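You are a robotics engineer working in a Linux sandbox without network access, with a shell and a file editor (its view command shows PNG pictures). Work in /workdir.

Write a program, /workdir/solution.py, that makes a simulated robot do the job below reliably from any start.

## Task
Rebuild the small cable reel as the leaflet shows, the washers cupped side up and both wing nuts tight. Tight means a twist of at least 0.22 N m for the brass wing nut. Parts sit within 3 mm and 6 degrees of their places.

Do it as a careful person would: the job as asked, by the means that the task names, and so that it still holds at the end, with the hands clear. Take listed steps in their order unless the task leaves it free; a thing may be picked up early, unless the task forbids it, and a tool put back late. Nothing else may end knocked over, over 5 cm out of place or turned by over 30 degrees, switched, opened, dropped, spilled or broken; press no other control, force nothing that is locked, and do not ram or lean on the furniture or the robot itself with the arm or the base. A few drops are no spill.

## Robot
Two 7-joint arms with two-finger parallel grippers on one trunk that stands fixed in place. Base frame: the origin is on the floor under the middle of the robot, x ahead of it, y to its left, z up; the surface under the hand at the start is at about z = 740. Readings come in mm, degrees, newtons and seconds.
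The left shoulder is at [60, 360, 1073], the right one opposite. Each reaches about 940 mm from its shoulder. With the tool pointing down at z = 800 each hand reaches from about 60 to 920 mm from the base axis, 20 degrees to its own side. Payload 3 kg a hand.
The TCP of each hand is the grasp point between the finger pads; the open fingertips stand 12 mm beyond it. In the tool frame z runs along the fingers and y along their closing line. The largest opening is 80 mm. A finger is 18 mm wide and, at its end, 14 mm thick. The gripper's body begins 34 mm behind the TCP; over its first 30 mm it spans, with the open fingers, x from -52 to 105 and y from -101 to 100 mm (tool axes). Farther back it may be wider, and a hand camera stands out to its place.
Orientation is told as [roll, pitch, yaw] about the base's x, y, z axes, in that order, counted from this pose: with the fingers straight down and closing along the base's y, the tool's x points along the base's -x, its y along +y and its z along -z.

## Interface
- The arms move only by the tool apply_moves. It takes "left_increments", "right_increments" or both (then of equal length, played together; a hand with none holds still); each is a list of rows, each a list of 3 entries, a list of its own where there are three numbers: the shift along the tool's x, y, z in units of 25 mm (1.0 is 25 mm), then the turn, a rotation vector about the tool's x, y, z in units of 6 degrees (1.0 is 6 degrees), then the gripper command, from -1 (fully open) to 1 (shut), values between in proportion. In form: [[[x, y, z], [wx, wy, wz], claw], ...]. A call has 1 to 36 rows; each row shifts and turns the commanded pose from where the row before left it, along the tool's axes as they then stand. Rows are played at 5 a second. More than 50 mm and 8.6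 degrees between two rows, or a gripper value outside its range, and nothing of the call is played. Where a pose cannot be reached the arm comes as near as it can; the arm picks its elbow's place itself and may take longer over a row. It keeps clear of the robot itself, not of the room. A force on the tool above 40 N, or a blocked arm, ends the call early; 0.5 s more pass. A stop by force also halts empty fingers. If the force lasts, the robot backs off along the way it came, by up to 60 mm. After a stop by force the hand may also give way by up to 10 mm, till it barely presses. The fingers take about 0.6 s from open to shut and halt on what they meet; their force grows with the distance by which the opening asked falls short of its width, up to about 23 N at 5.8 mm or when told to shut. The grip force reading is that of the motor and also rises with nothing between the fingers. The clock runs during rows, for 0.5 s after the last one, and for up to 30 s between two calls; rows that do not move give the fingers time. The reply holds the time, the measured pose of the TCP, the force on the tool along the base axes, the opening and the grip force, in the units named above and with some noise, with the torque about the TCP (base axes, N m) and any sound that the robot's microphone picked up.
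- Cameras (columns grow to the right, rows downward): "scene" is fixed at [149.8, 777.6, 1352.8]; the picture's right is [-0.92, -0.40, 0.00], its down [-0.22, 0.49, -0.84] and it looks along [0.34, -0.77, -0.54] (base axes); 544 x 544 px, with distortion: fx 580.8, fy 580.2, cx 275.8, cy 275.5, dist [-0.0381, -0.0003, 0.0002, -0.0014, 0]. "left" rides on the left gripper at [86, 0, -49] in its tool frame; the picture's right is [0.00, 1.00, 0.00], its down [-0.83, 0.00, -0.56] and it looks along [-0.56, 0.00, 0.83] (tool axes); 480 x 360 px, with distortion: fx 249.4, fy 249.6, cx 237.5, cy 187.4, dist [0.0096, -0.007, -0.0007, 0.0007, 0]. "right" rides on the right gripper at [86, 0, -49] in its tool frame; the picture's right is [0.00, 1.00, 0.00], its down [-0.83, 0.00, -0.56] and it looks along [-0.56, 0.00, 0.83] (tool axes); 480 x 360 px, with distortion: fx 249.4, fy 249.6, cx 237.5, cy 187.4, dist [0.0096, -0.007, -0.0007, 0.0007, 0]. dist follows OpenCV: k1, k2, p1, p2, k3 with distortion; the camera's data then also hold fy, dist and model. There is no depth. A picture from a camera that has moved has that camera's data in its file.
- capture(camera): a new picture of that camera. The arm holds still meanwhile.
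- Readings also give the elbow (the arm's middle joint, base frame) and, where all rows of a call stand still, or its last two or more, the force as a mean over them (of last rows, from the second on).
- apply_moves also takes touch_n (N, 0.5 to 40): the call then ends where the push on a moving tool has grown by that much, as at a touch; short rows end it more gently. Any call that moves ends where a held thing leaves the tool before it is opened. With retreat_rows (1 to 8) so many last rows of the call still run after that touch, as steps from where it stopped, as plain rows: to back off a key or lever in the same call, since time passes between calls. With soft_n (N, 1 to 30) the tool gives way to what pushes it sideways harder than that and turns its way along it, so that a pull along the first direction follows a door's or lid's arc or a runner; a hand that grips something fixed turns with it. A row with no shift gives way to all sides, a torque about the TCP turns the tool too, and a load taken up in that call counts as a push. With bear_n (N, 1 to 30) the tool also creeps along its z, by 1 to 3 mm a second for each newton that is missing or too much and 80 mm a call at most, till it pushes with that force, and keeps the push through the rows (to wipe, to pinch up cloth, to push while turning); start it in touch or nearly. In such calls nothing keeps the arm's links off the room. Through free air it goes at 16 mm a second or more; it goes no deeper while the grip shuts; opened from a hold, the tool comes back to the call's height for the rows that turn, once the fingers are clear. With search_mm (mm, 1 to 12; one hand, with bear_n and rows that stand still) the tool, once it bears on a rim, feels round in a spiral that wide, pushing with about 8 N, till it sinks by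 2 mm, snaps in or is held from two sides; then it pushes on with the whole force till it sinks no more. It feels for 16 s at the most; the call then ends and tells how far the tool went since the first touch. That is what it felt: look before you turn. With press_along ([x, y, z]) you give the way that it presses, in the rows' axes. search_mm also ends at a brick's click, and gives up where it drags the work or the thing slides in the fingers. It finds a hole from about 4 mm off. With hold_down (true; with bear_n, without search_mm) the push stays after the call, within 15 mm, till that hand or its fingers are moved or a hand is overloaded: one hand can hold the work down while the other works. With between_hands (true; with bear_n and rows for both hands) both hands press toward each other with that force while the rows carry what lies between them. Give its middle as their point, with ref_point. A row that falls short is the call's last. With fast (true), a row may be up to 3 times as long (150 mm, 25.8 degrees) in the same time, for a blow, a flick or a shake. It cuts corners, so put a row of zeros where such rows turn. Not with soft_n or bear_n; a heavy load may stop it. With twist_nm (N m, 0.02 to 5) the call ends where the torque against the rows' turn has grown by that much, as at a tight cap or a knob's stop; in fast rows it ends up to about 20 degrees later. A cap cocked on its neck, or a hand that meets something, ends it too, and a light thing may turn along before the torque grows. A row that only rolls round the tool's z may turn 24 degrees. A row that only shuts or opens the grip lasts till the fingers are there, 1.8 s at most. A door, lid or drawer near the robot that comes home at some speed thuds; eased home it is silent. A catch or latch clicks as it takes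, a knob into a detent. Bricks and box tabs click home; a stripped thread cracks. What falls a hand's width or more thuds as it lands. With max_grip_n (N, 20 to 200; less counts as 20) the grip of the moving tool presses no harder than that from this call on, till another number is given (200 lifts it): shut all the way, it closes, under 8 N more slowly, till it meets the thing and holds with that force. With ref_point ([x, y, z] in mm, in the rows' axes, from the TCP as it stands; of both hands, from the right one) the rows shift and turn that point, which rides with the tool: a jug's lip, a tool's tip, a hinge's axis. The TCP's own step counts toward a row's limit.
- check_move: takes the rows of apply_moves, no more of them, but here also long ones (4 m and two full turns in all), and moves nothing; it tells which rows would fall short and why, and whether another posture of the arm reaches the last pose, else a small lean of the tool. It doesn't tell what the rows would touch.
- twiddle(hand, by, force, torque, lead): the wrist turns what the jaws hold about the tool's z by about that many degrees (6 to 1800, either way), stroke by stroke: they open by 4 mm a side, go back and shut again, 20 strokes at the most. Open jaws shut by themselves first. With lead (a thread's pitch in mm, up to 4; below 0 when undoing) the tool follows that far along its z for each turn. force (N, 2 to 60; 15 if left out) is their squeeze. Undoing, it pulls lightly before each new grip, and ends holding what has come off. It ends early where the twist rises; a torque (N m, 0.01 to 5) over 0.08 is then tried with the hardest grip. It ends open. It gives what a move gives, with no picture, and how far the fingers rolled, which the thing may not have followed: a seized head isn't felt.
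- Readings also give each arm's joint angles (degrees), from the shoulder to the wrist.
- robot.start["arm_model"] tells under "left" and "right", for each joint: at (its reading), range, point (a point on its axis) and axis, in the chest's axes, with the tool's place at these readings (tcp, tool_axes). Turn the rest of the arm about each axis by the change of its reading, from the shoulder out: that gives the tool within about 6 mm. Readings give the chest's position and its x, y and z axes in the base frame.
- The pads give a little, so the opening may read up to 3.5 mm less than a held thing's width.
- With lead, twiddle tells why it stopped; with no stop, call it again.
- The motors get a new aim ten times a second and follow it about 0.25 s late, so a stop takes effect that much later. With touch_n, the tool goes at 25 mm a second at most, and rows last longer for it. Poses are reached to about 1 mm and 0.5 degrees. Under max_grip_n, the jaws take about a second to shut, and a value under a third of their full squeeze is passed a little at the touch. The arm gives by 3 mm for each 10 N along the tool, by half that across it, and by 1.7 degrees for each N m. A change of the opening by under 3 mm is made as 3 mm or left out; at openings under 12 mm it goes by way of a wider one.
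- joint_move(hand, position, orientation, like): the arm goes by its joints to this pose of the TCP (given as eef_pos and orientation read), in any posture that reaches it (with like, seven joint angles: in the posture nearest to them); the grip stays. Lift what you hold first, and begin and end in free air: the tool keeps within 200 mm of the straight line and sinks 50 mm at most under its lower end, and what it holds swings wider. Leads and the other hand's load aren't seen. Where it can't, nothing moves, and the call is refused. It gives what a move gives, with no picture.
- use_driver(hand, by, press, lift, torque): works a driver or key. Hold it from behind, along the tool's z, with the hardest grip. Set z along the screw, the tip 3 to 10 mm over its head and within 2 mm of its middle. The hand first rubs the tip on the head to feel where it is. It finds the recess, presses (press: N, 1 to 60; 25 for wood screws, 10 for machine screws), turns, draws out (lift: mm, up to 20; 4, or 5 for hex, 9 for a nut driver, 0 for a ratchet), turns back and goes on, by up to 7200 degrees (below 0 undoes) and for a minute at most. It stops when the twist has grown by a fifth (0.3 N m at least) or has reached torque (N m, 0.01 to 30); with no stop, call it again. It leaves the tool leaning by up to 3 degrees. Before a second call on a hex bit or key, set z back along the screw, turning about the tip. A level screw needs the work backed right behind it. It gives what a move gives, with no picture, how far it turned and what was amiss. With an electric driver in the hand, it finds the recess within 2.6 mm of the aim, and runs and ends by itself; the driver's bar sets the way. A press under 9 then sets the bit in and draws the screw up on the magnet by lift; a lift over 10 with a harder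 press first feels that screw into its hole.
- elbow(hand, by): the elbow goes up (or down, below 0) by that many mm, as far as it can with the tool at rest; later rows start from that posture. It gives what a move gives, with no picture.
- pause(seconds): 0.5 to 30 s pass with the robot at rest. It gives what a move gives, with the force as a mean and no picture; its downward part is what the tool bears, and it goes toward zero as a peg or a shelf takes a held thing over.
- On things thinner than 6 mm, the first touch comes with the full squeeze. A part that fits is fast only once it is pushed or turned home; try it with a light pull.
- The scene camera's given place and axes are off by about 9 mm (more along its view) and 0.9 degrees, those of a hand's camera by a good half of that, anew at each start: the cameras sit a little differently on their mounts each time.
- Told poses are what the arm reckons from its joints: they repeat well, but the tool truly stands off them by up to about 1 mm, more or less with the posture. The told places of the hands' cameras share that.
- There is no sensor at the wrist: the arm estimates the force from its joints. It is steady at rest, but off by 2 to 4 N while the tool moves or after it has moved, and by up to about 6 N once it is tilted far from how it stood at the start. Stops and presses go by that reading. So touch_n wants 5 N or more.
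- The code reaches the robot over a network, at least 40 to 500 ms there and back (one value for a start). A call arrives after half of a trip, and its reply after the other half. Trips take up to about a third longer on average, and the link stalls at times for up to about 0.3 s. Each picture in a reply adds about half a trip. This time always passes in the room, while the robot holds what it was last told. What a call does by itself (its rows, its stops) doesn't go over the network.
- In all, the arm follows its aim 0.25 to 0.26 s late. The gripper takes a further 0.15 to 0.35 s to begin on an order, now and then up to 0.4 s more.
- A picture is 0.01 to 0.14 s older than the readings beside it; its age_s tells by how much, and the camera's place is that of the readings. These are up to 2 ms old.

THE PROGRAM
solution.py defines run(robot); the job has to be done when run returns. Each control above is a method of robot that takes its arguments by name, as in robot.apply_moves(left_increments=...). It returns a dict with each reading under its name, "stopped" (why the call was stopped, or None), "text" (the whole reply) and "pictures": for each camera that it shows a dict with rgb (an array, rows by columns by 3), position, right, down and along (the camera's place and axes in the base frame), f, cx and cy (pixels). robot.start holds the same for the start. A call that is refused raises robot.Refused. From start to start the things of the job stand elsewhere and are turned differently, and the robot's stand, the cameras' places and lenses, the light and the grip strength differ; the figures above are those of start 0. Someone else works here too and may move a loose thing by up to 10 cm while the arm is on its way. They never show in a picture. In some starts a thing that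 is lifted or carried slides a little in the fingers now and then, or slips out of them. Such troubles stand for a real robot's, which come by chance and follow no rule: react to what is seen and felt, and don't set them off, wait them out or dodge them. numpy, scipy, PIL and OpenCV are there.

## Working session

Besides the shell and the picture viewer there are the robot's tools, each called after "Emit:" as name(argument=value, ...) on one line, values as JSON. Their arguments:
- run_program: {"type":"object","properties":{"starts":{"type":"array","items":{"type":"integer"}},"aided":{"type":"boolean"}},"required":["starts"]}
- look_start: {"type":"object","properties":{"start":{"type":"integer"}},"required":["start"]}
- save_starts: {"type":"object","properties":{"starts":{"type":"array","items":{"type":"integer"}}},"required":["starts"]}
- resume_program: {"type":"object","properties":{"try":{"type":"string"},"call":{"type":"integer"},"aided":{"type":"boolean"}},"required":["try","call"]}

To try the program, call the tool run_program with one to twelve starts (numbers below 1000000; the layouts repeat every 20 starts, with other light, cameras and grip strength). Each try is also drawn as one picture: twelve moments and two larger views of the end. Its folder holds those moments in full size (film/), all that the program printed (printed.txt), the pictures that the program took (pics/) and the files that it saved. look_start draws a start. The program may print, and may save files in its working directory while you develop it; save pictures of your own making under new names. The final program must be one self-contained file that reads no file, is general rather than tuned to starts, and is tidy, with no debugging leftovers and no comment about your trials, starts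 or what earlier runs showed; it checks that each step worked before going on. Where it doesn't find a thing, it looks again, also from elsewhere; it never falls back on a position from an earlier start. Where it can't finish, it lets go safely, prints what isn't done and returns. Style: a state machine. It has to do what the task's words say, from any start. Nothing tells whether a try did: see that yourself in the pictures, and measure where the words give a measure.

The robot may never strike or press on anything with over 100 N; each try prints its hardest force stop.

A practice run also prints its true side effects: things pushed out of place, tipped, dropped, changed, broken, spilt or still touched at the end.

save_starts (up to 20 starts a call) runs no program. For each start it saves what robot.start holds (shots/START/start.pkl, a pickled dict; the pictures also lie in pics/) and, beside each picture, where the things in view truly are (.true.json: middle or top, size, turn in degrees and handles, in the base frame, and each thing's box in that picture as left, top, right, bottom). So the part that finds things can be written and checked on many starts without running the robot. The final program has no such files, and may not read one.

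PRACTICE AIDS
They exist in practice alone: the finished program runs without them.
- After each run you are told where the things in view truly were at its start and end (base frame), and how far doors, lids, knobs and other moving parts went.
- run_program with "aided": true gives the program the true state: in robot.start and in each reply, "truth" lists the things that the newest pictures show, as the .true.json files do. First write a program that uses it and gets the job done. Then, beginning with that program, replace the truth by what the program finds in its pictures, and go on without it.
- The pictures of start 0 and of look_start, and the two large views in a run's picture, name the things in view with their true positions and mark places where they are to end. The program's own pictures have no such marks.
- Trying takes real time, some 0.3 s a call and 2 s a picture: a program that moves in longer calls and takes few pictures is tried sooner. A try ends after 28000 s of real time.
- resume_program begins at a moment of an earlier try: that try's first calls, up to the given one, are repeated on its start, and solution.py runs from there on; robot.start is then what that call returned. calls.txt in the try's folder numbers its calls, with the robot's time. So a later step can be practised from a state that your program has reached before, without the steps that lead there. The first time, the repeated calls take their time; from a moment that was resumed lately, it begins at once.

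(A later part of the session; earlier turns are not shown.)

```bash
cd /workdir && cat src/d_job.py
```

```text
# ---------------------------------------------------------------- the job

BASE_FACE = TABLE + BASE_HEIGHT
BOARD_FACE = TABLE + BOARD_HEIGHT
LOOSE_FACE = TABLE + STAND_HEIGHT + FLANGE_THICKNESS
REEL_HEIGHT = STAVE_BODY + FLANGE_THICKNESS
STAVE_LIFT = BOLT_LENGTH + TENON_LENGTH + 18.0
CLEAR_HEIGHT = BASE_FACE + BOLT_LENGTH + 45.0
TURNING_HEIGHT = CLEAR_HEIGHT + 70.0
TOP_TRAVEL = BASE_FACE + BOLT_LENGTH + FLANGE_THICKNESS + 20.0
NUT_SEAT = BOLT_LENGTH - 15.0
RIM_REACH = math.sqrt(FLANGE_RADIUS ** 2 - 40.0 ** 2)
PRESS_DEPTH, LEAST_PRESS = 7.0, 15.0
THREAD_LEAD, FIRM_TWIST = 1.25, 0.40
STEEPEST_PITCH = 56.0
CAMERA_FREEDOM = (6, 6, 6, 1, 1, 1)
REST = {"left": Pose((420, 340, 1030), TOOL_DOWN), "right": Pose((420, -330, 1030), TOOL_DOWN)}
LOOKOUTS = {"left": [(550, 170), (600, 0), (550, 330), (720, 150), (420, 50)],
            "right": [(550, -270), (700, -270), (430, -300), (550, -100)]}
RACK_LOOKOUTS = [(550, 300), (700, 280), (430, 280), (550, 420), (550, 170)]
SEARCH = np.array([radius * toward(angle) for radius, step in ((0.0, 360), (0.9, 90), (1.7, 45)) for angle in range(0, 360, step)])


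def between(a, b):
    return Pose((a.pos + b.pos) / 2, yaw=a.yaw + wrap(b.yaw - a.yaw) / 2)


def upright_pitch(axis):
    """The hand's pitch at which this axis, given in the tool's frame, points up."""
    return math.degrees(math.atan2(axis[0], -axis[2]))


def rim_grip(direction, lean, sink):
    """The pose, on a flange, of an open hand whose fingers lie against the rim and reach that far under it."""
    axes = tool_axes((0, -lean, direction + 180))
    return Pose(RIM_REACH * toward(direction) - FLANGE_THICKNESS * UP - axes @ (-FINGER_WIDTH / 2, 0, FINGERTIP - sink), axes)


class Job:
    """The state machine: each state is a method that gives the name of the next one."""

    def __init__(self, robot):
        self.link = Link(robot)
        self.left, self.right = Hand(self.link, "left"), Hand(self.link, "right")
        self.base = self.top = self.rack = self.tray = self.stand = self.pair = None
        self.stock, self.filled, self.top_on = [], [], False
        self.washers_on, self.nuts_on, self.nuts_tight = [], [], []
        self.held = self.errand = self.fallen = None
        self.width, self.place, self.beside, self.idle_twists = 0.0, None, [], []

    # ------------------------------------------------------------ shared means

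    def lookouts(self, hand, first=None):
        for x, y in ([] if first is None else [first[:2]]) + LOOKOUTS[hand.side]:
            yield hand.look_at(vec(x, y, TABLE), 436, 0, 20)

    def rest(self, hand):
        hand.travel(REST[hand.side], CLEAR_HEIGHT + 60)

    def relief(self, *others):
        """All that is known to stand on the table, and behind it a slope where the leaflet may lean."""
        solids = [disc(self.base.pos, FLANGE_RADIUS + 1), *others]
        solids += [disc(self.reel.pos if self.top_on else self.top.pos, FLANGE_RADIUS + 1)]
        solids += [disc(self.bolt_tip(k), 5.0) for k in (0, 1)]
        solids += [disc(self.bolt_tip(k) - 12 * UP, WASHER_RADIUS + 1) for k in self.washers_on]
        solids += [disc(self.bolt_tip(k) + 13 * UP, NUT_SPAN / 2 + 1) for k in self.nuts_on]
        staves = [slot_pose(self.base, k) for k in self.filled if not self.top_on] + [rack_poses(self.rack)[k] for k in self.stock]
        solids += [slab(stave, 7.5, 24.5, STAVE_BODY + TENON_LENGTH) for stave in staves]
        solids += [slab(self.rack, 151, 111)] + [slab(self.rack @ Pose((x, 0, 0)), 18, 103, RACK_HEIGHT) for x in (-60, 60)]
        if self.tray:
            solids += [slab(self.tray, 151.5, 111.5), disc(self.stand_top, STAND_RADIUS + 1.5)]
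            solids += [disc(self.tray.out((PEG_ROW, y, PEG_HEIGHT)), 7.0) for y in PEG_PLACES]
        behind = max(self.base.pos[0] + 175.0, max(solid[:, 0].max() for solid in solids) + 15.0)
        solids += [slab(Pose((behind + 90.0, self.base.pos[1], TABLE)), 90.0 - 0.5 * rise, 360.0, rise + 50.0) for rise in range(0, 160, 50)]
        return Relief(solids)

    @property
    def reel(self):
        """Where the top flange belongs."""
        return self.base.raised(REEL_HEIGHT)

    @property
    def stand_top(self):
        return self.tray.out((STAND_PLACE, 0, STAND_HEIGHT - BOARD_HEIGHT))

    def bolt_tip(self, number):
        return bolt_pose(self.base, number).pos + BOLT_LENGTH * UP

    def grip(self, hand, thing, width, errand):
        """Shuts the fingers on the thing; errand is the state that is to carry it on."""
        hand.open_to(0)
        if not width - 5.0 < hand.gap < width + 2.5:
            raise Trouble(f"the fingers are {hand.gap:.0f} mm apart, not {width:.0f} mm")
        self.held, self.width, self.errand = hand.tool.inverse() @ thing, width, errand

    def sight_held(self, view, model, freedom, least_share, blocks=()):
        """Corrects the thing's place in the fingers, where it may have slid down; False if it does not show."""
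        guesses = [(view.tool @ self.held).raised(-slide) for slide in (0, 3, 6, 9, 12)]
        thing, share = max((fit(model, [view], guess, freedom, (4, 2, 1.5), blocks) for guess in guesses), key=lambda result: result[1])
        dbg("  held seen", guesses[0].into(thing.pos), rotvec_of(guesses[0].axes.T @ thing.axes), round(share, 2))
        if share > least_share:
            self.held = view.tool.inverse() @ thing
        return share > least_share

    def release(self, hand, extra=10.0):
        hand.open_to(self.width + extra)
        self.held = None

    def back_off(self, hand):
        """Lifts the hand clear; unless it still carries something, it opens first."""
        hand.play(hand.still(3))
        if self.held is None or hand.gap < 3.0:
            self.held = None
            hand.open_to(hand.gap + 14.0)
        if self.top_on:
            hand.unwind(CLEAR_HEIGHT)
        hand.go(hand.aim.at(max(hand.pos[2], TURNING_HEIGHT)), step=15)

    def slip_over(self, hand, pose_at, above, enough, below, force, spread=1.0):
        """Lowers the held thing from above to below; where it meets an edge before it is low enough, tries beside that place."""
        for offset in spread * SEARCH:
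            hand.steer(pose_at(above).shifted(offset))
            hand.feel(pose_at(below).shifted(offset), 1.5, force)
            dbg("  off", hand.true_pos - pose_at(below).pos)
            if hand.gap < self.width - 5.0:
                raise Trouble("the part has left the fingers")
            if hand.true_pos[2] < pose_at(enough).pos[2]:
                return
            hand.go(hand.aim.at(pose_at(above).pos[2]))
        raise Trouble("the part does not slip into its place")

    def locate_reel(self, hand):
        """Finds the reel anew; gives a view of it from straight above, or past the stave that the hand holds."""
        rise, model = (REEL_HEIGHT, Flange()) if self.top_on else (0.0, OpenReel(self.filled))
        blind = self.held is not None and not self.top_on
        for distance, side in ((330, 1), (330, -1), (440, 1), (330, -1)):
            face, yaw = self.base.raised(rise), hand.far_yaw(self.base.pos)
            view = hand.look_at(face.pos + 180.0 * blind * side * toward(yaw + 90), distance - rise / 2, yaw, 4, TURNING_HEIGHT + 50 * blind)
            seen = find_flange(view, face, 260.0, model, stave_blocks(view.tool @ self.held) if blind else ())
            dbg("  reel located", seen and (seen.pos - face.pos, wrap(seen.yaw - face.yaw)))
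            if seen:
                self.base = seen.at(self.base.pos[2])
                if norm(self.base.pos[:2] - face.pos[:2]) < 25.0:
                    return view
        raise Trouble("the reel is not to be seen")

    # ------------------------------------------------------------ first look

    def calibrate(self, hand, flange, first_view, stations):
        """Corrects the place and the colours of the hand's camera, from several views of a flange."""
        bearing = hand.bearing(flange.pos)
        views = [first_view] + [hand.look_at(flange.pos, distance, bearing + yaw, slant) for yaw, slant, distance in stations]
        flange = agree(views, flange)
        flange, share = fit(Flange(), views, flange, (20, 20, 10, 0, 0, 10), (10, 6, 3, 2, 1.5), camera_freedom=CAMERA_FREEDOM)
        if share < 0.55:
            hand.camera_fix = np.zeros(6)
            raise Trouble(f"the views of the {hand.side} camera do not agree")
        ring = disc(flange.pos, 82.0)
        grey = np.array([np.median([views[-1].sample(views[-1].log[..., c], ring)]) for c in range(3)], np.float32)
        hand.colour_cast = hand.colour_cast + grey - grey.mean()
        return flange, views

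    def locate_top(self):
        """The loose flange, on its stand or off it, and the view that shows it."""
        for view in self.lookouts(self.right, self.top and self.top.pos):
            for height in (LOOSE_FACE, BOARD_FACE + FLANGE_THICKNESS):
                top = find_flange(view, Pose((600, -250, height)), 420.0)
                if top and top.pos[1] < (self.base.pos[1] if self.base else 0.0) - 120.0:
                    return top, view
        raise Trouble("the loose flange is not to be seen")

    def find_top(self):
        top, view = self.locate_top()
        top, views = self.calibrate(self.right, top, view, ((-30, 15, 240), (30, 42, 260), (140, 22, 230)))
        top = along_holes(views[1:], top)
        self.top, share = fit(Flange(holes=True), views, top, (20, 20, 10, 0, 0, 10), (2, 1.5), camera_freedom=CAMERA_FREEDOM)
        dbg("top", self.top.pos, self.top.yaw, share, self.right.camera_fix, self.right.colour_cast)
        self.stand = self.top.pos
        self.rest(self.right)
        return "find_base"

    def find_base(self):
        for view in self.lookouts(self.left):
            base = find_flange(view, Pose((600, 50, BASE_FACE)), 420.0)
            if base and norm(base.pos - self.top.pos) > 150.0:
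                break
        else:
            raise Trouble("the bolted flange is not to be seen")
        base, views = self.calibrate(self.left, base, view, ((-140, 22, 260), (-20, 42, 290), (30, 15, 270)))
        base = along_bolts(views[1:], base)
        self.base, share = fit(Flange(), views, base, (20, 20, 10, 0, 0, 10), (2, 1.5), bolt_blocks(base), CAMERA_FREEDOM)
        dbg("base", self.base.pos, self.base.yaw, share, self.left.camera_fix)
        return "find_rack"
```

```bash
cd /workdir && cat src/e_staves.py src/f_top.py
```

```text
    # ------------------------------------------------------------ staves

    def find_rack(self):
        for x, y in ([self.rack.pos[:2]] if self.rack else []) + RACK_LOOKOUTS:
            middle = vec(x, y, self.base.pos[2] - BASE_HEIGHT + BOARD_HEIGHT)
            view = self.left.look_at(middle, 400, 0, 20)
            rack = find_board(view, middle, 300.0)
            if rack and norm(rack.pos - middle) > 90.0:
                view = self.left.look_at(rack.pos, 400, 0, 20)
                rack = find_board(view, rack.pos, 300.0)
            if rack and rack.pos[1] > self.base.pos[1]:
                self.rack = rack
                self.stock = [k for k, place in enumerate(rack_poses(rack)) if is_taken(view, place)]
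                dbg("rack", self.rack.pos, self.rack.yaw, self.stock, self.filled)
                return "take_stave" if len(self.stock) + len(self.filled) >= 6 else "find_stave"
        raise Trouble("the stave board is not to be seen")

    def check_staves(self):
        self.back_off(self.left)
        view = self.locate_reel(self.left)
        if self.held:
            errand, self.errand = self.errand, "rack_stave"
            return errand
        self.filled = [k for k in range(6) if is_taken(view, slot_pose(self.base, k), bolt_blocks(self.base))]
        dbg("  filled", self.filled)
        return "take_top" if len(self.filled) == 6 else "find_rack"

    @property
    def next_slot(self):
        return slot_pose(self.base, min(set(range(6)) - set(self.filled)))

    def reel_blocks(self):
        return bolt_blocks(self.base) + [b for k in self.filled for b in stave_blocks(slot_pose(self.base, k))]

    def plan_stave(self, stave):
        """The stave's pose, turned as suits best, and the tool's pose on it."""
        plans = []
        for yaw, bother in ((180, 0), (0, 12)):
            for pitch in (0, -8, 8, -15, 15):
                place = (0, 0, STAVE_BODY + 15.0) if pitch else (4.5, 0, STAVE_BODY)
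                grip = Pose(place, tool_axes((0, pitch, yaw)))
                for turned in (stave, stave.turned(180)):
                    ends = [end @ grip for end in (turned, self.next_slot)]
                    cost = bother + 1.5 * abs(pitch) + sum(self.left.strain(end, end.raised(STAVE_LIFT)) for end in ends)
                    plans.append((cost + 0.03 * abs(wrap((turned @ grip).yaw - 180)), turned, grip))
        return min(plans, key=lambda plan: plan[0])[1:]

    def take_stave(self):
        hand, places = self.left, rack_poses(self.rack)
        number = min(self.stock, key=lambda k: norm(places[k].pos - self.base.pos))
        stave, grip = self.plan_stave(places[number])
        width = TENON_WIDTH if grip.pos[2] > STAVE_BODY + 5 else STAVE_WIDTH
        hand.set_gap(width + 9)
        hand.travel((stave @ grip).raised(50), CLEAR_HEIGHT)
        others = [b for k in self.stock if k != number for b in stave_blocks(places[k])]
        seen, share = fit(Stave(True), [hand.look()], stave, (3, 3, 0.7, 0, 0, 0.5), (8, 4, 2, 1.5), others)
        dbg("  stave seen", stave.into(seen.pos), round(wrap(seen.yaw - stave.yaw), 2), round(share, 2))
        if share < 0.45:
            raise Trouble("the stave is not where it was")
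        hand.steer((seen @ grip).raised(26))
        if not hand.feel(seen @ grip, 5.0):
            raise Trouble("the fingers met something beside the stave")
        self.grip(hand, seen, width, "set_stave")
        self.stock.remove(number)
        hand.go(hand.aim.raised(16), step=8)
        return "set_stave"

    def sight_base(self, view):
        model = Flange([k for k in range(6) if k not in self.filled])
        base, share = fit(model, [view], self.base, (6, 6, 0.5, 0, 0, 4), (5, 3, 2, 1.5), self.reel_blocks() + stave_blocks(view.tool @ self.held))
        dbg("  base seen", base.pos - self.base.pos, round(base.yaw - self.base.yaw, 2), round(share, 2))
        if share < 0.5:
            raise Trouble("the reel is not where it was")
        self.base = base

    def set_stave(self):
        hand, number = self.left, min(set(range(6)) - set(self.filled))

        def seat(rise):
            return self.next_slot.raised(rise) @ self.held.inverse()

        hand.travel(seat(STAVE_LIFT), seat(STAVE_LIFT).pos[2])
        for rise in (TENON_LENGTH + 16, TENON_LENGTH + 9):
            view = hand.look()
            self.sight_base(view)
            self.sight_held(view, Stave(False), (0.5, 0.5, 2, 0.2, 0.3, 0.2), 0.3, self.reel_blocks())
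            hand.go(seat(0).at(hand.pos[2]), seat(rise), step=25)
        self.slip_over(hand, seat, TENON_LENGTH + 7.0, TENON_LENGTH - 3.0, -4.0, 10.0)
        dbg("  short", hand.true_pos[2] - seat(0).pos[2])
        self.release(hand, 8.0)
        hand.go(hand.aim.raised(60), step=20)
        seen, share = fit(Stave(True), [hand.look()], self.next_slot, (2, 2, 3, 2, 2, 3), (4, 2, 1.5))
        dbg("  placed seen", self.next_slot.into(seen.pos), rotvec_of(self.next_slot.axes.T @ seen.axes), round(share, 2))
        if share < 0.4 or norm(seen.pos - self.next_slot.pos) > 4.0:
            raise Trouble("the stave does not stand in its slot")
        self.filled.append(number)
        return "take_stave" if self.stock and len(self.filled) < 6 else "check_staves"

    # ------------------------------------------------------------ a stave that has fallen

    def standing_blocks(self):
        return self.reel_blocks() + [b for k in self.stock for b in stave_blocks(rack_poses(self.rack)[k])]

    def views_around(self, point, distance):
        hand = self.left
        stations = ((hand.far_yaw(point), 8), (hand.bearing(point) - 80, 25), (hand.bearing(point) + 10, 25))
        return [hand.look_at(point, distance, yaw, slant, max(hand.pos[2], CLEAR_HEIGHT)) for yaw, slant in stations]

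    def find_stave(self):
        relief, blocks = self.relief(), self.standing_blocks()
        for part in (0.5, 1.3, -0.3):
            middle = at_height(self.base.pos + part * (self.rack.pos - self.base.pos), BOARD_FACE)
            views = self.views_around(middle, 420)
            for postures in (RESTING, LEANING):
                guesses = [(*fit_loose_stave(views, guess, blocks), score) for guess, score in stave_guesses(views, relief, middle, 290.0, postures, blocks)]
                for stave, share, score in sorted(guesses, key=lambda guess: -guess[1] - guess[2])[:2]:
                    dbg("  fallen?", stave.pos, stave.tilt, share, score)
                    if share + score > 0.72:
                        self.fallen, share = fit_loose_stave(self.views_around(stave.pos, 250), stave, blocks)
                        dbg("  fallen", self.fallen.pos, self.fallen.tilt, share, relief.above(self.fallen.out(STAVE_POINTS)))
                        if share > 0.55:
                            return "fetch_stave"
        if self.stock:
            return "take_stave"
        raise Trouble("a stave is missing")

    def rack_plans(self, held, width, relief):
        """Ways to stand the stave in the rack with the hand on it like this: cost, the slot's number, and the stave's pose there."""
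        for number, flip in itertools.product(set(range(6)) - set(self.stock), (0, 180)):
            seat = rack_poses(self.rack)[number].turned(flip)
            tool = seat @ held.inverse()
            if relief.room(tool, width, width + 14) > 3.0 and tool.backed(WRIST_BEHIND).pos[0] < self.rack.pos[0] + 120.0:
                yield self.left.strain(tool, tool.at(TURNING_HEIGHT)) + 0.2 * (180 - tool.tilt), number, seat

    def fetch_plans(self):
        """Ways to take the fallen stave such that it can be stood in the rack: cost, tool pose, the stave's pose, width, and seat."""
        relief = self.relief()
        for flip, side, pitch, place in itertools.product((0, 180), range(0, 360, 90), range(-68, 69, 4), (28.0, 14.0)):
            stave = Pose(self.fallen.pos, self.fallen.axes @ turn(roll=flip))
            tips = stave @ Pose((0, 0, place), tool_axes((0, pitch, side)))
            width, lean = STAVE_THICKNESS if side % 180 else STAVE_WIDTH, 180 - tips.tilt
            depth = next((d for d in (3, 1.5, 0, -1.5) if lean < 42 and relief.room(tips.backed(FINGERTIP - d), width, width + 10) > 0.5), None)
            if depth is not None:
                tool, stave = tips.backed(FINGERTIP - depth), stave @ STAVE_MIDDLE.inverse()
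                for cost, _, seat in self.rack_plans(tool.inverse() @ stave, width, relief):
                    yield cost + self.left.strain(tool) + 0.3 * lean - 3 * depth - 0.2 * place + 5 * (side % 180 > 0), tool, stave, width, seat

    def fetch_stave(self):
        hand = self.left
        for _, tool, stave, width, seat in sorted(self.fetch_plans(), key=lambda plan: plan[0])[:24:2]:
            put = seat @ stave.inverse() @ tool
            if hand.reaches(hand.drawn_in(tool.at(TURNING_HEIGHT)), tool, *(hand.drawn_in(pose.at(TURNING_HEIGHT)) for pose in (tool, put)), put):
                break
        else:
            return "take_stave" if self.stock and norm(self.fallen.pos - self.base.pos) > FLANGE_RADIUS + 30.0 else "drag_stave"
        dbg("  fetch", _, tool.pos, hand.angles_for(tool), width, put.pos, hand.angles_for(put))
        hand.set_gap(width + 10)
        hand.travel(tool.raised(40), TURNING_HEIGHT)
        hand.steer(tool.raised(30))
        hand.feel(tool, 3.0, 6.0)
        dbg("  down", hand.true_pos - tool.pos)
        if hand.true_pos[2] > tool.pos[2] + 6.0:
            raise Trouble("the fingers met something beside the stave")
        self.grip(hand, stave, width, "rack_stave")
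        hand.go(hand.aim.raised(30), step=10)
        return "rack_stave"

    def rack_stave(self):
        hand = self.left
        for _, number, place in sorted(self.rack_plans(self.held, self.width, self.relief()), key=lambda plan: plan[0]):
            put = place @ self.held.inverse()
            if hand.reaches(hand.aim.at(TURNING_HEIGHT), hand.drawn_in(put.at(TURNING_HEIGHT)), put):
                break
        else:
            raise Trouble("the stave cannot be stood in the rack")
        hand.travel(put.raised(TENON_LENGTH + 22), TURNING_HEIGHT)
        view = hand.look()
        guesses = [(view.tool @ self.held @ STAVE_MIDDLE).shifted(slide * way) for slide, way in ((0, UP), (-5, UP), (5, view.tool.axes[:, 2]))]
        seen, share = max((fit(LooseStave(2.0), [view], guess, (2, 2, 2, 2, 2, 2), (8, 4, 2, 1.5)) for guess in guesses), key=lambda result: result[1])
        dbg("  held seen", guesses[0].into(seen.pos), rotvec_of(guesses[0].axes.T @ seen.axes), share)
        if share > 0.45:
            self.held = view.tool.inverse() @ seen @ STAVE_MIDDLE.inverse()
        self.slip_over(hand, lambda rise: place.raised(rise) @ self.held.inverse(), TENON_LENGTH + 7.0, TENON_LENGTH - 5.0, -1.0, 8.0, 2.0)
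        self.release(hand, 14.0)
        hand.go(hand.aim.raised(40), step=10)
        hand.go(hand.drawn_in(hand.aim.at(TURNING_HEIGHT)))
        return "find_rack"

    def drag_stave(self):
        """Draws a stave that cannot be taken as it lies, by the fingertips, to where it has more room."""
        hand, relief = self.left, self.relief()
        points = self.fallen.out(STAVE_POINTS)
        beside = np.vstack([points + 22.0 * toward(angle) for angle in range(0, 360, 45)])

        def freedom(way):
            along = sum(min(1.0, relief.above(points + part * way)) for part in (0.2, 0.4, 0.7, 1.0))
            return 3 * along + np.minimum(1.0, relief.above((beside + way)[:, None])).mean() - 0.001 * abs(self.fallen.pos[0] + way[0] - self.rack.pos[0])

        way = max((45.0 * toward(angle) for angle in range(0, 360, 15)), key=freedom)
        spot = at_height(self.fallen.pos, self.fallen.pos[2] + (STAVE_HALVES / np.maximum(np.abs(self.fallen.axes[2]), 1e-3)).min() + FINGERTIP)
        tools = [Pose(spot, tool_axes((0, 0, hand.easy_yaw(spot) + yaw))) for yaw in range(-120, 121, 20)]
        tool = max(tools, key=lambda tool: min(5.0, *(relief.room(tool.shifted(part * way), 0.0) for part in (0, 0.5, 1))) - 0.1 * hand.strain(tool))
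        dbg("  drag", way, tool.pos, relief.room(tool, 0.0))
        hand.set_gap(0)
        hand.travel(tool.raised(max(20.0, 10.0 - relief.room(tool, 0.0))), TURNING_HEIGHT)
        hand.feel(tool.raised(-10), 3.0, 6.0)
        hand.go(Pose(hand.true_pos - 3.0 * UP, tool.axes))
        hand.feel(hand.tool.shifted(way), 5.0, 15.0)
        return "check_staves"

    # ------------------------------------------------------------ top flange

    def plan_top(self):
        """The hands' poses on the flange, and by how much it is turned against the bolted one."""
        def cost(hand, grip, seat):
            ends = [self.top @ grip, seat @ grip]
            lifted = [end.raised(TOP_TRAVEL - flange.pos[2]) for end, flange in zip(ends, (self.top, seat))]
            outline = ends[0].out([(105, 25, -40), (105, -25, -40), (35, 100, -40), (35, -100, -40), (35, 60, -40), (35, -60, -40)])
            crowding = max(0.0, 92.0 - np.linalg.norm(outline[:, :2] - self.base.pos[:2], axis=1).min())
            swing = hand.angles_for(ends[1])[2] - hand.angles_for(ends[0])[2]
            wound = abs(swing - wrap(seat.yaw - self.top.yaw)) > 90
            return hand.strain(*ends, *lifted) + 6.0 * crowding + 1000.0 * wound

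        def nearness(grips, flange):
            wrists = [(flange @ grip).out((0, 0, -WRIST_BEHIND))[:2] for grip in grips]
            return min(off_segment(wrists[0], SHOULDER["right"][:2], wrists[1]), off_segment(wrists[1], SHOULDER["left"][:2], wrists[0]))

        sink = 5.0 if self.top.pos[2] > LOOSE_FACE - 15.0 else -2.0
        plans = []
        for half_turn, direction in itertools.product((0, 180), range(0, 360, 5)):
            seat = self.reel.turned(half_turn)
            if not all(10 <= (flange.yaw + direction) % 360 <= 170 for flange in (self.top, seat)):
                continue
            choices = []
            for hand, side in ((self.left, 0), (self.right, 180)):
                grips = {lean: rim_grip(direction + side, lean, sink) for lean in (0, 8, 16, 24)}
                choices.append([(cost(hand, grip, seat) + abs(lean - 8), grip) for lean, grip in grips.items()])
            for (left_cost, left), (right_cost, right) in itertools.product(*choices):
                near = min(nearness((left, right), flange) for flange in (self.top, seat))
                plans.append((left_cost + right_cost + 1.5 * max(0.0, 230.0 - near), (left, right), half_turn))
        best = min(plans, key=lambda plan: plan[0])
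        dbg("  top plan", best[0], best[2], [heading((self.top @ g).pos - self.top.pos) for g in best[1]], [180 - g.tilt for g in best[1]])
        return best[1:]

    def sight_top(self, view, guess, freedom):
        top, share = fit(Flange(holes=True), [view], guess, freedom, (5, 3, 2, 1.5))
        dbg("  top seen", top.pos - guess.pos, rotvec_of(top.axes @ guess.axes.T), round(share, 2))
        if share < 0.5:
            raise Trouble("the top flange is not where it should be")
        return top

    def take_top(self):
        hands = (self.left, self.right)
        grips, half_turn = self.plan_top()
        pair = Pair(hands, grips, self.top.at(TOP_TRAVEL + 20), 12.0, half_turn)
        for hand, tool in zip(hands, pair.tools(pair.aim, pair.spread)):
            hand.set_gap(80)
            hand.travel(tool, tool.pos[2] + 30)
        self.top = between(*[self.sight_top(hand.look(), self.top, (6, 6, 1, 0, 0, 4)) for hand in hands])
        self.pair = pair
        pair.go(self.top.at(pair.aim.pos[2]), self.top.raised(25), step=25)
        pair.go(pair.led(self.top), step=5, touch_n=8)
        pair.go(pair.led(self.top), spread=1.0, step=4)
        pair.go(pair.led(self.top), spread=-5.0, step=2)
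        pair.go(pair.aim.raised(15), step=5)
        dbg("  squeeze", pair.squeeze)
        if pair.squeeze < 2.0:
            raise Trouble("the flange is not between the hands")
        return "set_top"

    def set_top(self):
        pair = self.pair

        def seat(rise):
            return self.reel.raised(rise).turned(pair.half_turn)

        tips = BOLT_LENGTH - STAVE_BODY
        pair.go(pair.aim.at(TOP_TRAVEL), seat(0).at(TOP_TRAVEL), seat(tips + 8))
        dbg("  squeeze", pair.squeeze)
        if pair.squeeze < 2.0:
            raise Trouble("the flange has left the hands")
        hidden = [block(pair.flange, (-100, -100, -13), (100, 100, 1))]
        sightings = [fit(Drum(), [hand.look()], self.base, (6, 6, 2, 0, 0, 4), (8, 5, 3, 2, 1.5), hidden) for hand in pair.hands]
        dbg("  base seen", [(base.pos - self.base.pos, round(base.yaw - self.base.yaw, 2), round(share, 2)) for base, share in sightings])
        if min(share for _, share in sightings) < 0.4:
            raise Trouble("the reel is not where it was")
        self.base = between(*[base for base, _ in sightings]).at(self.base.pos[2])
        for offset in SEARCH:
            for rise in (tips + 4, tips + 3):
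                pair.go(pair.led(seat(rise).shifted(offset)), step=4)
            pair.carry(pair.led(seat(tips - 7).shifted(offset)), step=2)
            dbg("  lag", pair.flange.pos - seat(tips - 7).pos, [hand.read("ft_force") for hand in pair.hands])
            if pair.flange.pos[2] < seat(tips - 4.5).pos[2]:
                break
            pair.go(pair.aim.raised(10), step=4)
        else:
            raise Trouble("the flange does not go over the bolts")
        pair.carry(pair.led(seat(14)), step=4)
        pair.carry(pair.led(seat(-2)), step=2)
        dbg("  lag", pair.flange.pos - seat(0).pos, [hand.read("ft_force") for hand in pair.hands])
        self.let_go_of_top()
        seen = [self.sight_top(hand.look(), seat(0), (3, 3, 3, 2, 2, 2)) for hand in pair.hands]
        if np.mean([top.pos[2] for top in seen]) > self.reel.pos[2] + 2.0:
            raise Trouble("the flange is not down on the staves")
        self.top_on = True
        self.rest(self.left)
        return "find_washer"

    def let_go_of_top(self):
        pair, self.pair = self.pair, None
        pair.carry(pair.aim.raised(2), spread=12, step=3)
        pair.go(pair.aim.at(TOP_TRAVEL + 30), step=20)

    def put_top_back(self):
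        pair = self.pair
        if pair and pair.squeeze > 2.0:
            pair.go(pair.aim.at(TOP_TRAVEL), self.top.at(TOP_TRAVEL), self.top.raised(12))
            pair.carry(pair.led(self.top.raised(-2)), step=2)
        if pair:
            self.let_go_of_top()

    def check_top(self):
        self.put_top_back()
        for hand in (self.left, self.right):
            self.rest(hand)
        view = self.right.look_at(self.reel.pos, 280, self.right.bearing(self.reel.pos), 15)
        top = find_flange(view, self.reel.raised(5), 200.0)
        if top is None:
            top, view = self.locate_top()
            view = self.right.look_at(top.pos, 240, self.right.bearing(top.pos), 15)
            top = fit(Flange(), [view], top, (6, 6, 6, 0, 0, 4))[0]
        self.top = along_holes([view], top)
        dbg("  top located", self.top.pos - self.reel.pos, self.top.yaw)
        if norm(self.top.pos[:2] - self.base.pos[:2]) > FLANGE_RADIUS:
            self.rest(self.right)
            return "check_staves"
        if self.top.pos[2] > self.reel.pos[2] + 2.0:
            return "take_top"
        self.top_on = True
        return "find_washer"
```

```bash
cd /workdir && cat src/g_washers.py src/i_run.py
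```

```text
    # ------------------------------------------------------------ washers

    def searching(self):
        """Views of the flange board, which is found anew, and then of the other places where a small part may lie."""
        hand = self.right
        middle = self.tray.out((-30, 0, 0)) if self.tray else at_height(self.stand, BOARD_FACE) - (70, 0, 0)
        for distance in (330, 440):
            view = hand.look_at(middle, distance, hand.bearing(middle), 15, CLEAR_HEIGHT + 10)
            tray = find_board(view, middle, 260.0)
            if tray:
                self.tray = max((tray, tray.turned(180)), key=lambda side: stand_likeness(view, side, self.stand))
                self.stand = self.stand_top
                break
        if self.tray is None:
            raise Trouble("the flange board is not to be seen")
        yield view
        for shift, yaw in (((0, -90, 0), 0), ((0, -90, 0), 70), ((140, -130, 0), 0), ((-90, -130, 0), 0), ((0, 110, 0), 40), ((60, -420, 0), 0)):
            target = self.base.pos + shift
            yield hand.look_at(target, 360, hand.bearing(target) + yaw, 10, CLEAR_HEIGHT + 10)

    def go_over(self, hand, tool):
        """Goes to the pose at a height at which the hand clears what is on the way."""
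        if not hand.is_close(tool.pos):
            hand.unwind(CLEAR_HEIGHT)
        relief, start, end = self.relief(), hand.angles, hand.angles_for(tool)
        height = max(hand.pos[2], tool.pos[2])
        way = [Pose(at_height(hand.pos + part * (tool.pos - hand.pos), height), tool_axes(start + part * (end - start))) for part in np.linspace(0, 1, 25)]
        hand.travel(tool, height + max(0.0, 30.0 - min(relief.room(pose, hand.gap, 40.0) for pose in way)))

    def tipping_plans(self, pitch, offset):
        """Ways to hold the thing over the stand with the hand tipped, that far from the middle toward the hand.

        Tipped in line with the forearm the wrist would flip over, so it is rather tipped across it.
        """
        for yaw in range(70, 191, 10):
            axes = tool_axes((0, pitch, self.right.bearing(self.stand_top) + yaw))
            yield 0.5 * abs(yaw - 110), Pose(self.stand_top - offset * at_height(axes[:, 2], 0) - axes @ self.held.pos, axes)

    def lower_onto_stand(self, plans, footing, outline):
        """Sets the footing of the held thing on the stand, by the best of the plans; each is a cost and a tool pose."""
        hand, relief = self.right, self.relief()
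        plans = [(cost, tool.raised(self.stand_top[2] - (tool @ self.held).out(footing)[:, 2].min())) for cost, tool in plans]
        plans.sort(key=lambda plan: plan[0] + hand.strain(plan[1]) - 8.0 * min(0.0, relief.room(plan[1], hand.gap, hand.gap + 14)))
        for cost, tool in plans[:12]:
            dbg("  put", cost, tool.pos, hand.angles_for(tool), hand.stretch(tool), relief.room(tool, hand.gap, hand.gap + 14))
            tool = tool.raised(-min(0.0, relief.above((tool @ self.held).out(outline)), relief.room(tool, hand.gap)))
            upright = Pose(tool.pos + 50 * UP, tool_axes((0, 0, hand.angles_for(tool)[2])))
            if hand.reaches(upright, tool.raised(50), tool):
                break
        else:
            raise Trouble("the hand cannot set the part on the stand")
        self.go_over(hand, upright)
        hand.travel(tool.raised(50), upright.pos[2])
        hand.steer(tool.raised(18))
        hand.feel(tool.raised(-2), 1.5, 5.0)
        dbg("  down", hand.true_pos - tool.pos)
        place = hand.tool @ self.held
        self.release(hand, 15.0)
        hand.go(hand.aim.raised(60), step=15)
        return place

    def put_down(self):
        """Lays a small part that cannot be placed as it is held on the stand, to be taken anew."""
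        bulk = lattice((-12, 12), (-12, 12), (-2, 2))
        self.lower_onto_stand(self.tipping_plans(0.0, 0.0), bulk, bulk)
        return "check_small_parts"

    def is_on_bolt(self, point, numbers):
        return any(norm(point - self.bolt_tip(k) + 6 * UP) < 20.0 for k in numbers)

    def check_small_parts(self):
        self.back_off(self.right)
        view = self.locate_reel(self.right)
        if self.held:
            errand, self.errand = self.errand, "put_down"
            return errand
        self.nuts_on = [k for k in (0, 1) if is_brass(view, self.bolt_tip(k))]
        self.washers_on = [k for k in (0, 1) if k in self.nuts_on or self.has_washer(view, k)]
        dbg("  on", self.washers_on, self.nuts_on)
        return self.next_small_part()

    def next_small_part(self):
        if len(self.washers_on) < 2:
            return "find_washer"
        if set(self.nuts_on) - set(self.nuts_tight):
            return "run_down"
        return "find_nut" if len(self.nuts_on) < 2 else "tighten"

    def has_washer(self, view, number):
        place = Pose(self.bolt_tip(number) - 12 * UP)
        washer, share = fit(Washer(), [view], place, (2, 2, 2, 4, 4, 0), (5, 3, 2, 1.5), bolt_blocks(self.base))
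        dbg("  washer placed", washer.pos - place.pos, washer.tilt, share)
        return share > 0.55 and norm(washer.pos - place.pos) < 4.0

    def find_washer(self):
        for view in self.searching():
            levels = (BOARD_FACE + 8, self.stand_top[2] + 5, self.reel.pos[2] + 5)
            washers = [washer for z in levels for washer in find_washers(view, view.on_level(view.centre, z), 220.0)]
            washers = [washer for washer in washers if not self.is_on_bolt(washer.pos, self.washers_on)]
            dbg("  washers", [w.pos for w in washers])
            if washers:
                washers.sort(key=lambda washer: norm(washer.pos - self.base.pos))
                self.place, self.beside = washers[-1].pos, [disc(washer.pos, WASHER_RADIUS) for washer in washers[:-1]]
                return "take_washer"
        raise Trouble("no washer is to be seen")

    def washer_grip(self, washer):
        relief, width, easy = self.relief(*self.beside), 2 * WASHER_RADIUS, self.right.easy_yaw(washer.pos)
        grips = []
        for yaw in range(-135, 136, 15):
            tool = Pose(washer.pos + 4.0 * UP, tool_axes((0, 0, easy + yaw)))
            rise = max(0.0, -relief.room(tool, width, width + 10))
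            grips.append((self.right.strain(tool) + 0.05 * abs(yaw) + 10.0 * rise, tool.raised(rise), rise))
        cost, tool, rise = min(grips, key=lambda grip: grip[0])
        dbg("  washer grip", cost, rise, tool.yaw)
        if rise > 8.0:
            raise Trouble("there is no room to take the washer")
        return tool, rise > 0

    def take_washer(self):
        hand = self.right
        tool, _ = self.washer_grip(Pose(self.place))
        hand.set_gap(2 * WASHER_RADIUS + 10)
        hand.travel(tool.raised(40), CLEAR_HEIGHT)
        washer, share = fit(Washer(), [hand.look()], Pose(self.place), (5, 5, 5, 2, 2, 0), (12, 6, 3, 2, 1.5))
        dbg("  washer seen", washer.pos, washer.tilt, share)
        if share < 0.55:
            raise Trouble("the washer is not where it was")
        tool, grounded = self.washer_grip(washer)
        hand.go(tool.at(hand.pos[2]))
        hand.steer(tool.raised(14))
        hand.feel(tool.raised(-2.0 * grounded), 2.0, 5.0)
        self.grip(hand, washer, 2 * WASHER_RADIUS, "set_washer")
        hand.go(hand.aim.raised(25), step=10)
        return "set_washer"

    def sight_held_washer(self, view):
        if not self.sight_held(view, Washer(), (2, 2, 2, 4, 4, 0), 0.5):
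            raise Trouble("the washer is not to be seen in the fingers")

    def tip_washer(self):
        """Tips a washer that lies hollow side down in the fingers, against the stand's edge."""
        hand, relief = self.right, self.relief()
        reach, sink = 11.5, 12.5
        tools = [Pose(self.stand_top + (STAND_RADIUS + reach) * toward(yaw), tool_axes((0, 0, yaw))) for yaw in range(0, 360, 10)]
        tools = [Pose(tool.pos - tool.axes @ self.held.pos, tool.axes) for tool in tools]
        tool = min(tools, key=lambda tool: hand.strain(tool) - min(10.0, relief.room(tool.raised(-sink), hand.gap)))
        self.go_over(hand, tool.raised(20))
        hand.steer(tool.raised(8))
        hand.feel(tool.raised(-sink), 2.0, 20.0)
        tipped = math.degrees(math.atan2(tool.pos[2] - hand.true_pos[2], reach))
        dbg("  flip", hand.true_pos, hand.read("ft_force"), tipped)
        self.held, self.errand = Pose(self.held.pos, turn(pitch=tipped) @ self.held.axes), "flip_washer"
        hand.go(hand.aim.raised(30), step=10)
        return "flip_washer"

    def flip_washer(self):
        """Tips the washer on past upright, and lets it fall over on the stand."""
        rim = disc((0, 0, 0), WASHER_RADIUS)
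        self.lower_onto_stand(self.tipping_plans(STEEPEST_PITCH, -10.0), rim, rim)
        return "find_washer"

    def sight_reel(self, view, blocks=()):
        blocks = [*blocks, *bolt_blocks(self.base), *[block(Pose(self.bolt_tip(k)), (-18, -18, -17), (18, 18, -11)) for k in self.washers_on]]
        seen, share = fit(Flange(), [view], self.reel, (6, 6, 1, 0, 0, 4), (14, 8, 4, 2, 1.5), blocks)
        dbg("  reel seen", seen.pos - self.reel.pos, wrap(seen.yaw - self.reel.yaw), share)
        if share < 0.55:
            raise Trouble("the reel is not where it was")
        self.base = seen.raised(-REEL_HEIGHT)

    def over_bolt(self, number, rise, yaw):
        """The tool pose that holds the thing level, its origin that far above the bolt's tip."""
        axes = tool_axes((0, 0, yaw))
        up = axes @ self.held.axes[:, 2]
        axes = spin(np.degrees(np.cross(up, UP))) @ axes
        return Pose(self.bolt_tip(number) + rise * UP - axes @ self.held.pos, axes)

    def set_washer(self):
        hand, number = self.right, min({0, 1} - set(self.washers_on))
        view = hand.look()
        self.sight_held_washer(view)
        if not is_hollow_up(view, view.tool @ self.held):
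            return "tip_washer"
        yaw = hand.bearing(self.base.pos) + 15
        self.go_over(hand, self.over_bolt(number, 40, yaw))
        view = hand.look()
        self.sight_held_washer(view)
        self.sight_reel(view, [block(view.tool @ self.held, (-19, -19, -5), (19, 19, 1))])
        hand.steer(self.over_bolt(number, 16, yaw))
        self.slip_over(hand, lambda rise: self.over_bolt(number, rise, yaw), 7.0, -5.0, -7.0, 5.0)
        self.release(hand)
        hand.go(hand.aim.raised(45), step=15)
        if not self.has_washer(hand.look(), number):
            raise Trouble("the washer does not lie round its bolt")
        self.washers_on.append(number)
        return self.next_small_part()

    # ------------------------------------------------------------ giving up

    @property
    def progress(self):
        return sum(map(bool, (self.top, self.base, self.top_on))) + sum(map(len, (self.filled, self.washers_on, self.nuts_on, self.nuts_tight)))

    def set_down(self):
        """Lowers whatever a hand still holds onto its board, and lets go there."""
        if self.held:
            hand, spot = (self.right, self.stand_top) if self.top_on else (self.left, self.rack.pos)
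            tool = Pose(spot + FINGERTIP * UP, tool_axes((0, 0, hand.easy_yaw(spot))))
            hand.travel(hand.drawn_in(tool.at(TURNING_HEIGHT)), TURNING_HEIGHT)
            hand.feel(tool)
            self.release(hand, 20.0)

    def give_up(self):
        for step in (self.put_top_back, self.set_down, *(partial(move, hand) for move in (self.back_off, self.rest) for hand in (self.left, self.right))):
            with suppress(*SETBACKS):
                step()
        undone = [(6 - len(self.filled), "stave(s) to set"), (1 - self.top_on, "top flange to put on"), (2 - len(self.washers_on), "washer(s) to lay"),
                  (2 - len(self.nuts_tight), "wing nut(s) to tighten"), (1, "last check to pass")]
        print("Not done:", ", ".join(f"{count} {what}" for count, what in undone if count))


SETBACKS = (Trouble, ValueError, ArithmeticError, cv2.error)
AFTER_TROUBLE = {
    "find_top": ("find_top",),
    "find_base": ("find_base",),
    "check_staves": ("check_staves", "find_rack", "take_stave", "set_stave", "find_stave", "fetch_stave", "rack_stave", "drag_stave"),
    "check_top": ("check_top", "take_top", "set_top"),
    "check_small_parts": ("check_small_parts", "put_down", "find_washer", "take_washer", "set_washer", "tip_washer", "flip_washer",
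                          "find_nut", "take_nut", "lay_nut", "stand_nut", "set_nut", "run_down", "tighten", "finish"),
}
MOST_STEPS_WITHOUT_PROGRESS = 45


def run(robot):
    job, state = Job(robot), "find_top"
    best, steps = 0, 0
    while state and steps < MOST_STEPS_WITHOUT_PROGRESS:
        try:
            state = getattr(job, state)()
        except SETBACKS as trouble:
            print(f"{state}: {trouble}")
            state = next(check for check, states in AFTER_TROUBLE.items() if state in states)
        best, steps = max(best, job.progress), 0 if job.progress > best else steps + 1
    if state:
        job.give_up()
```

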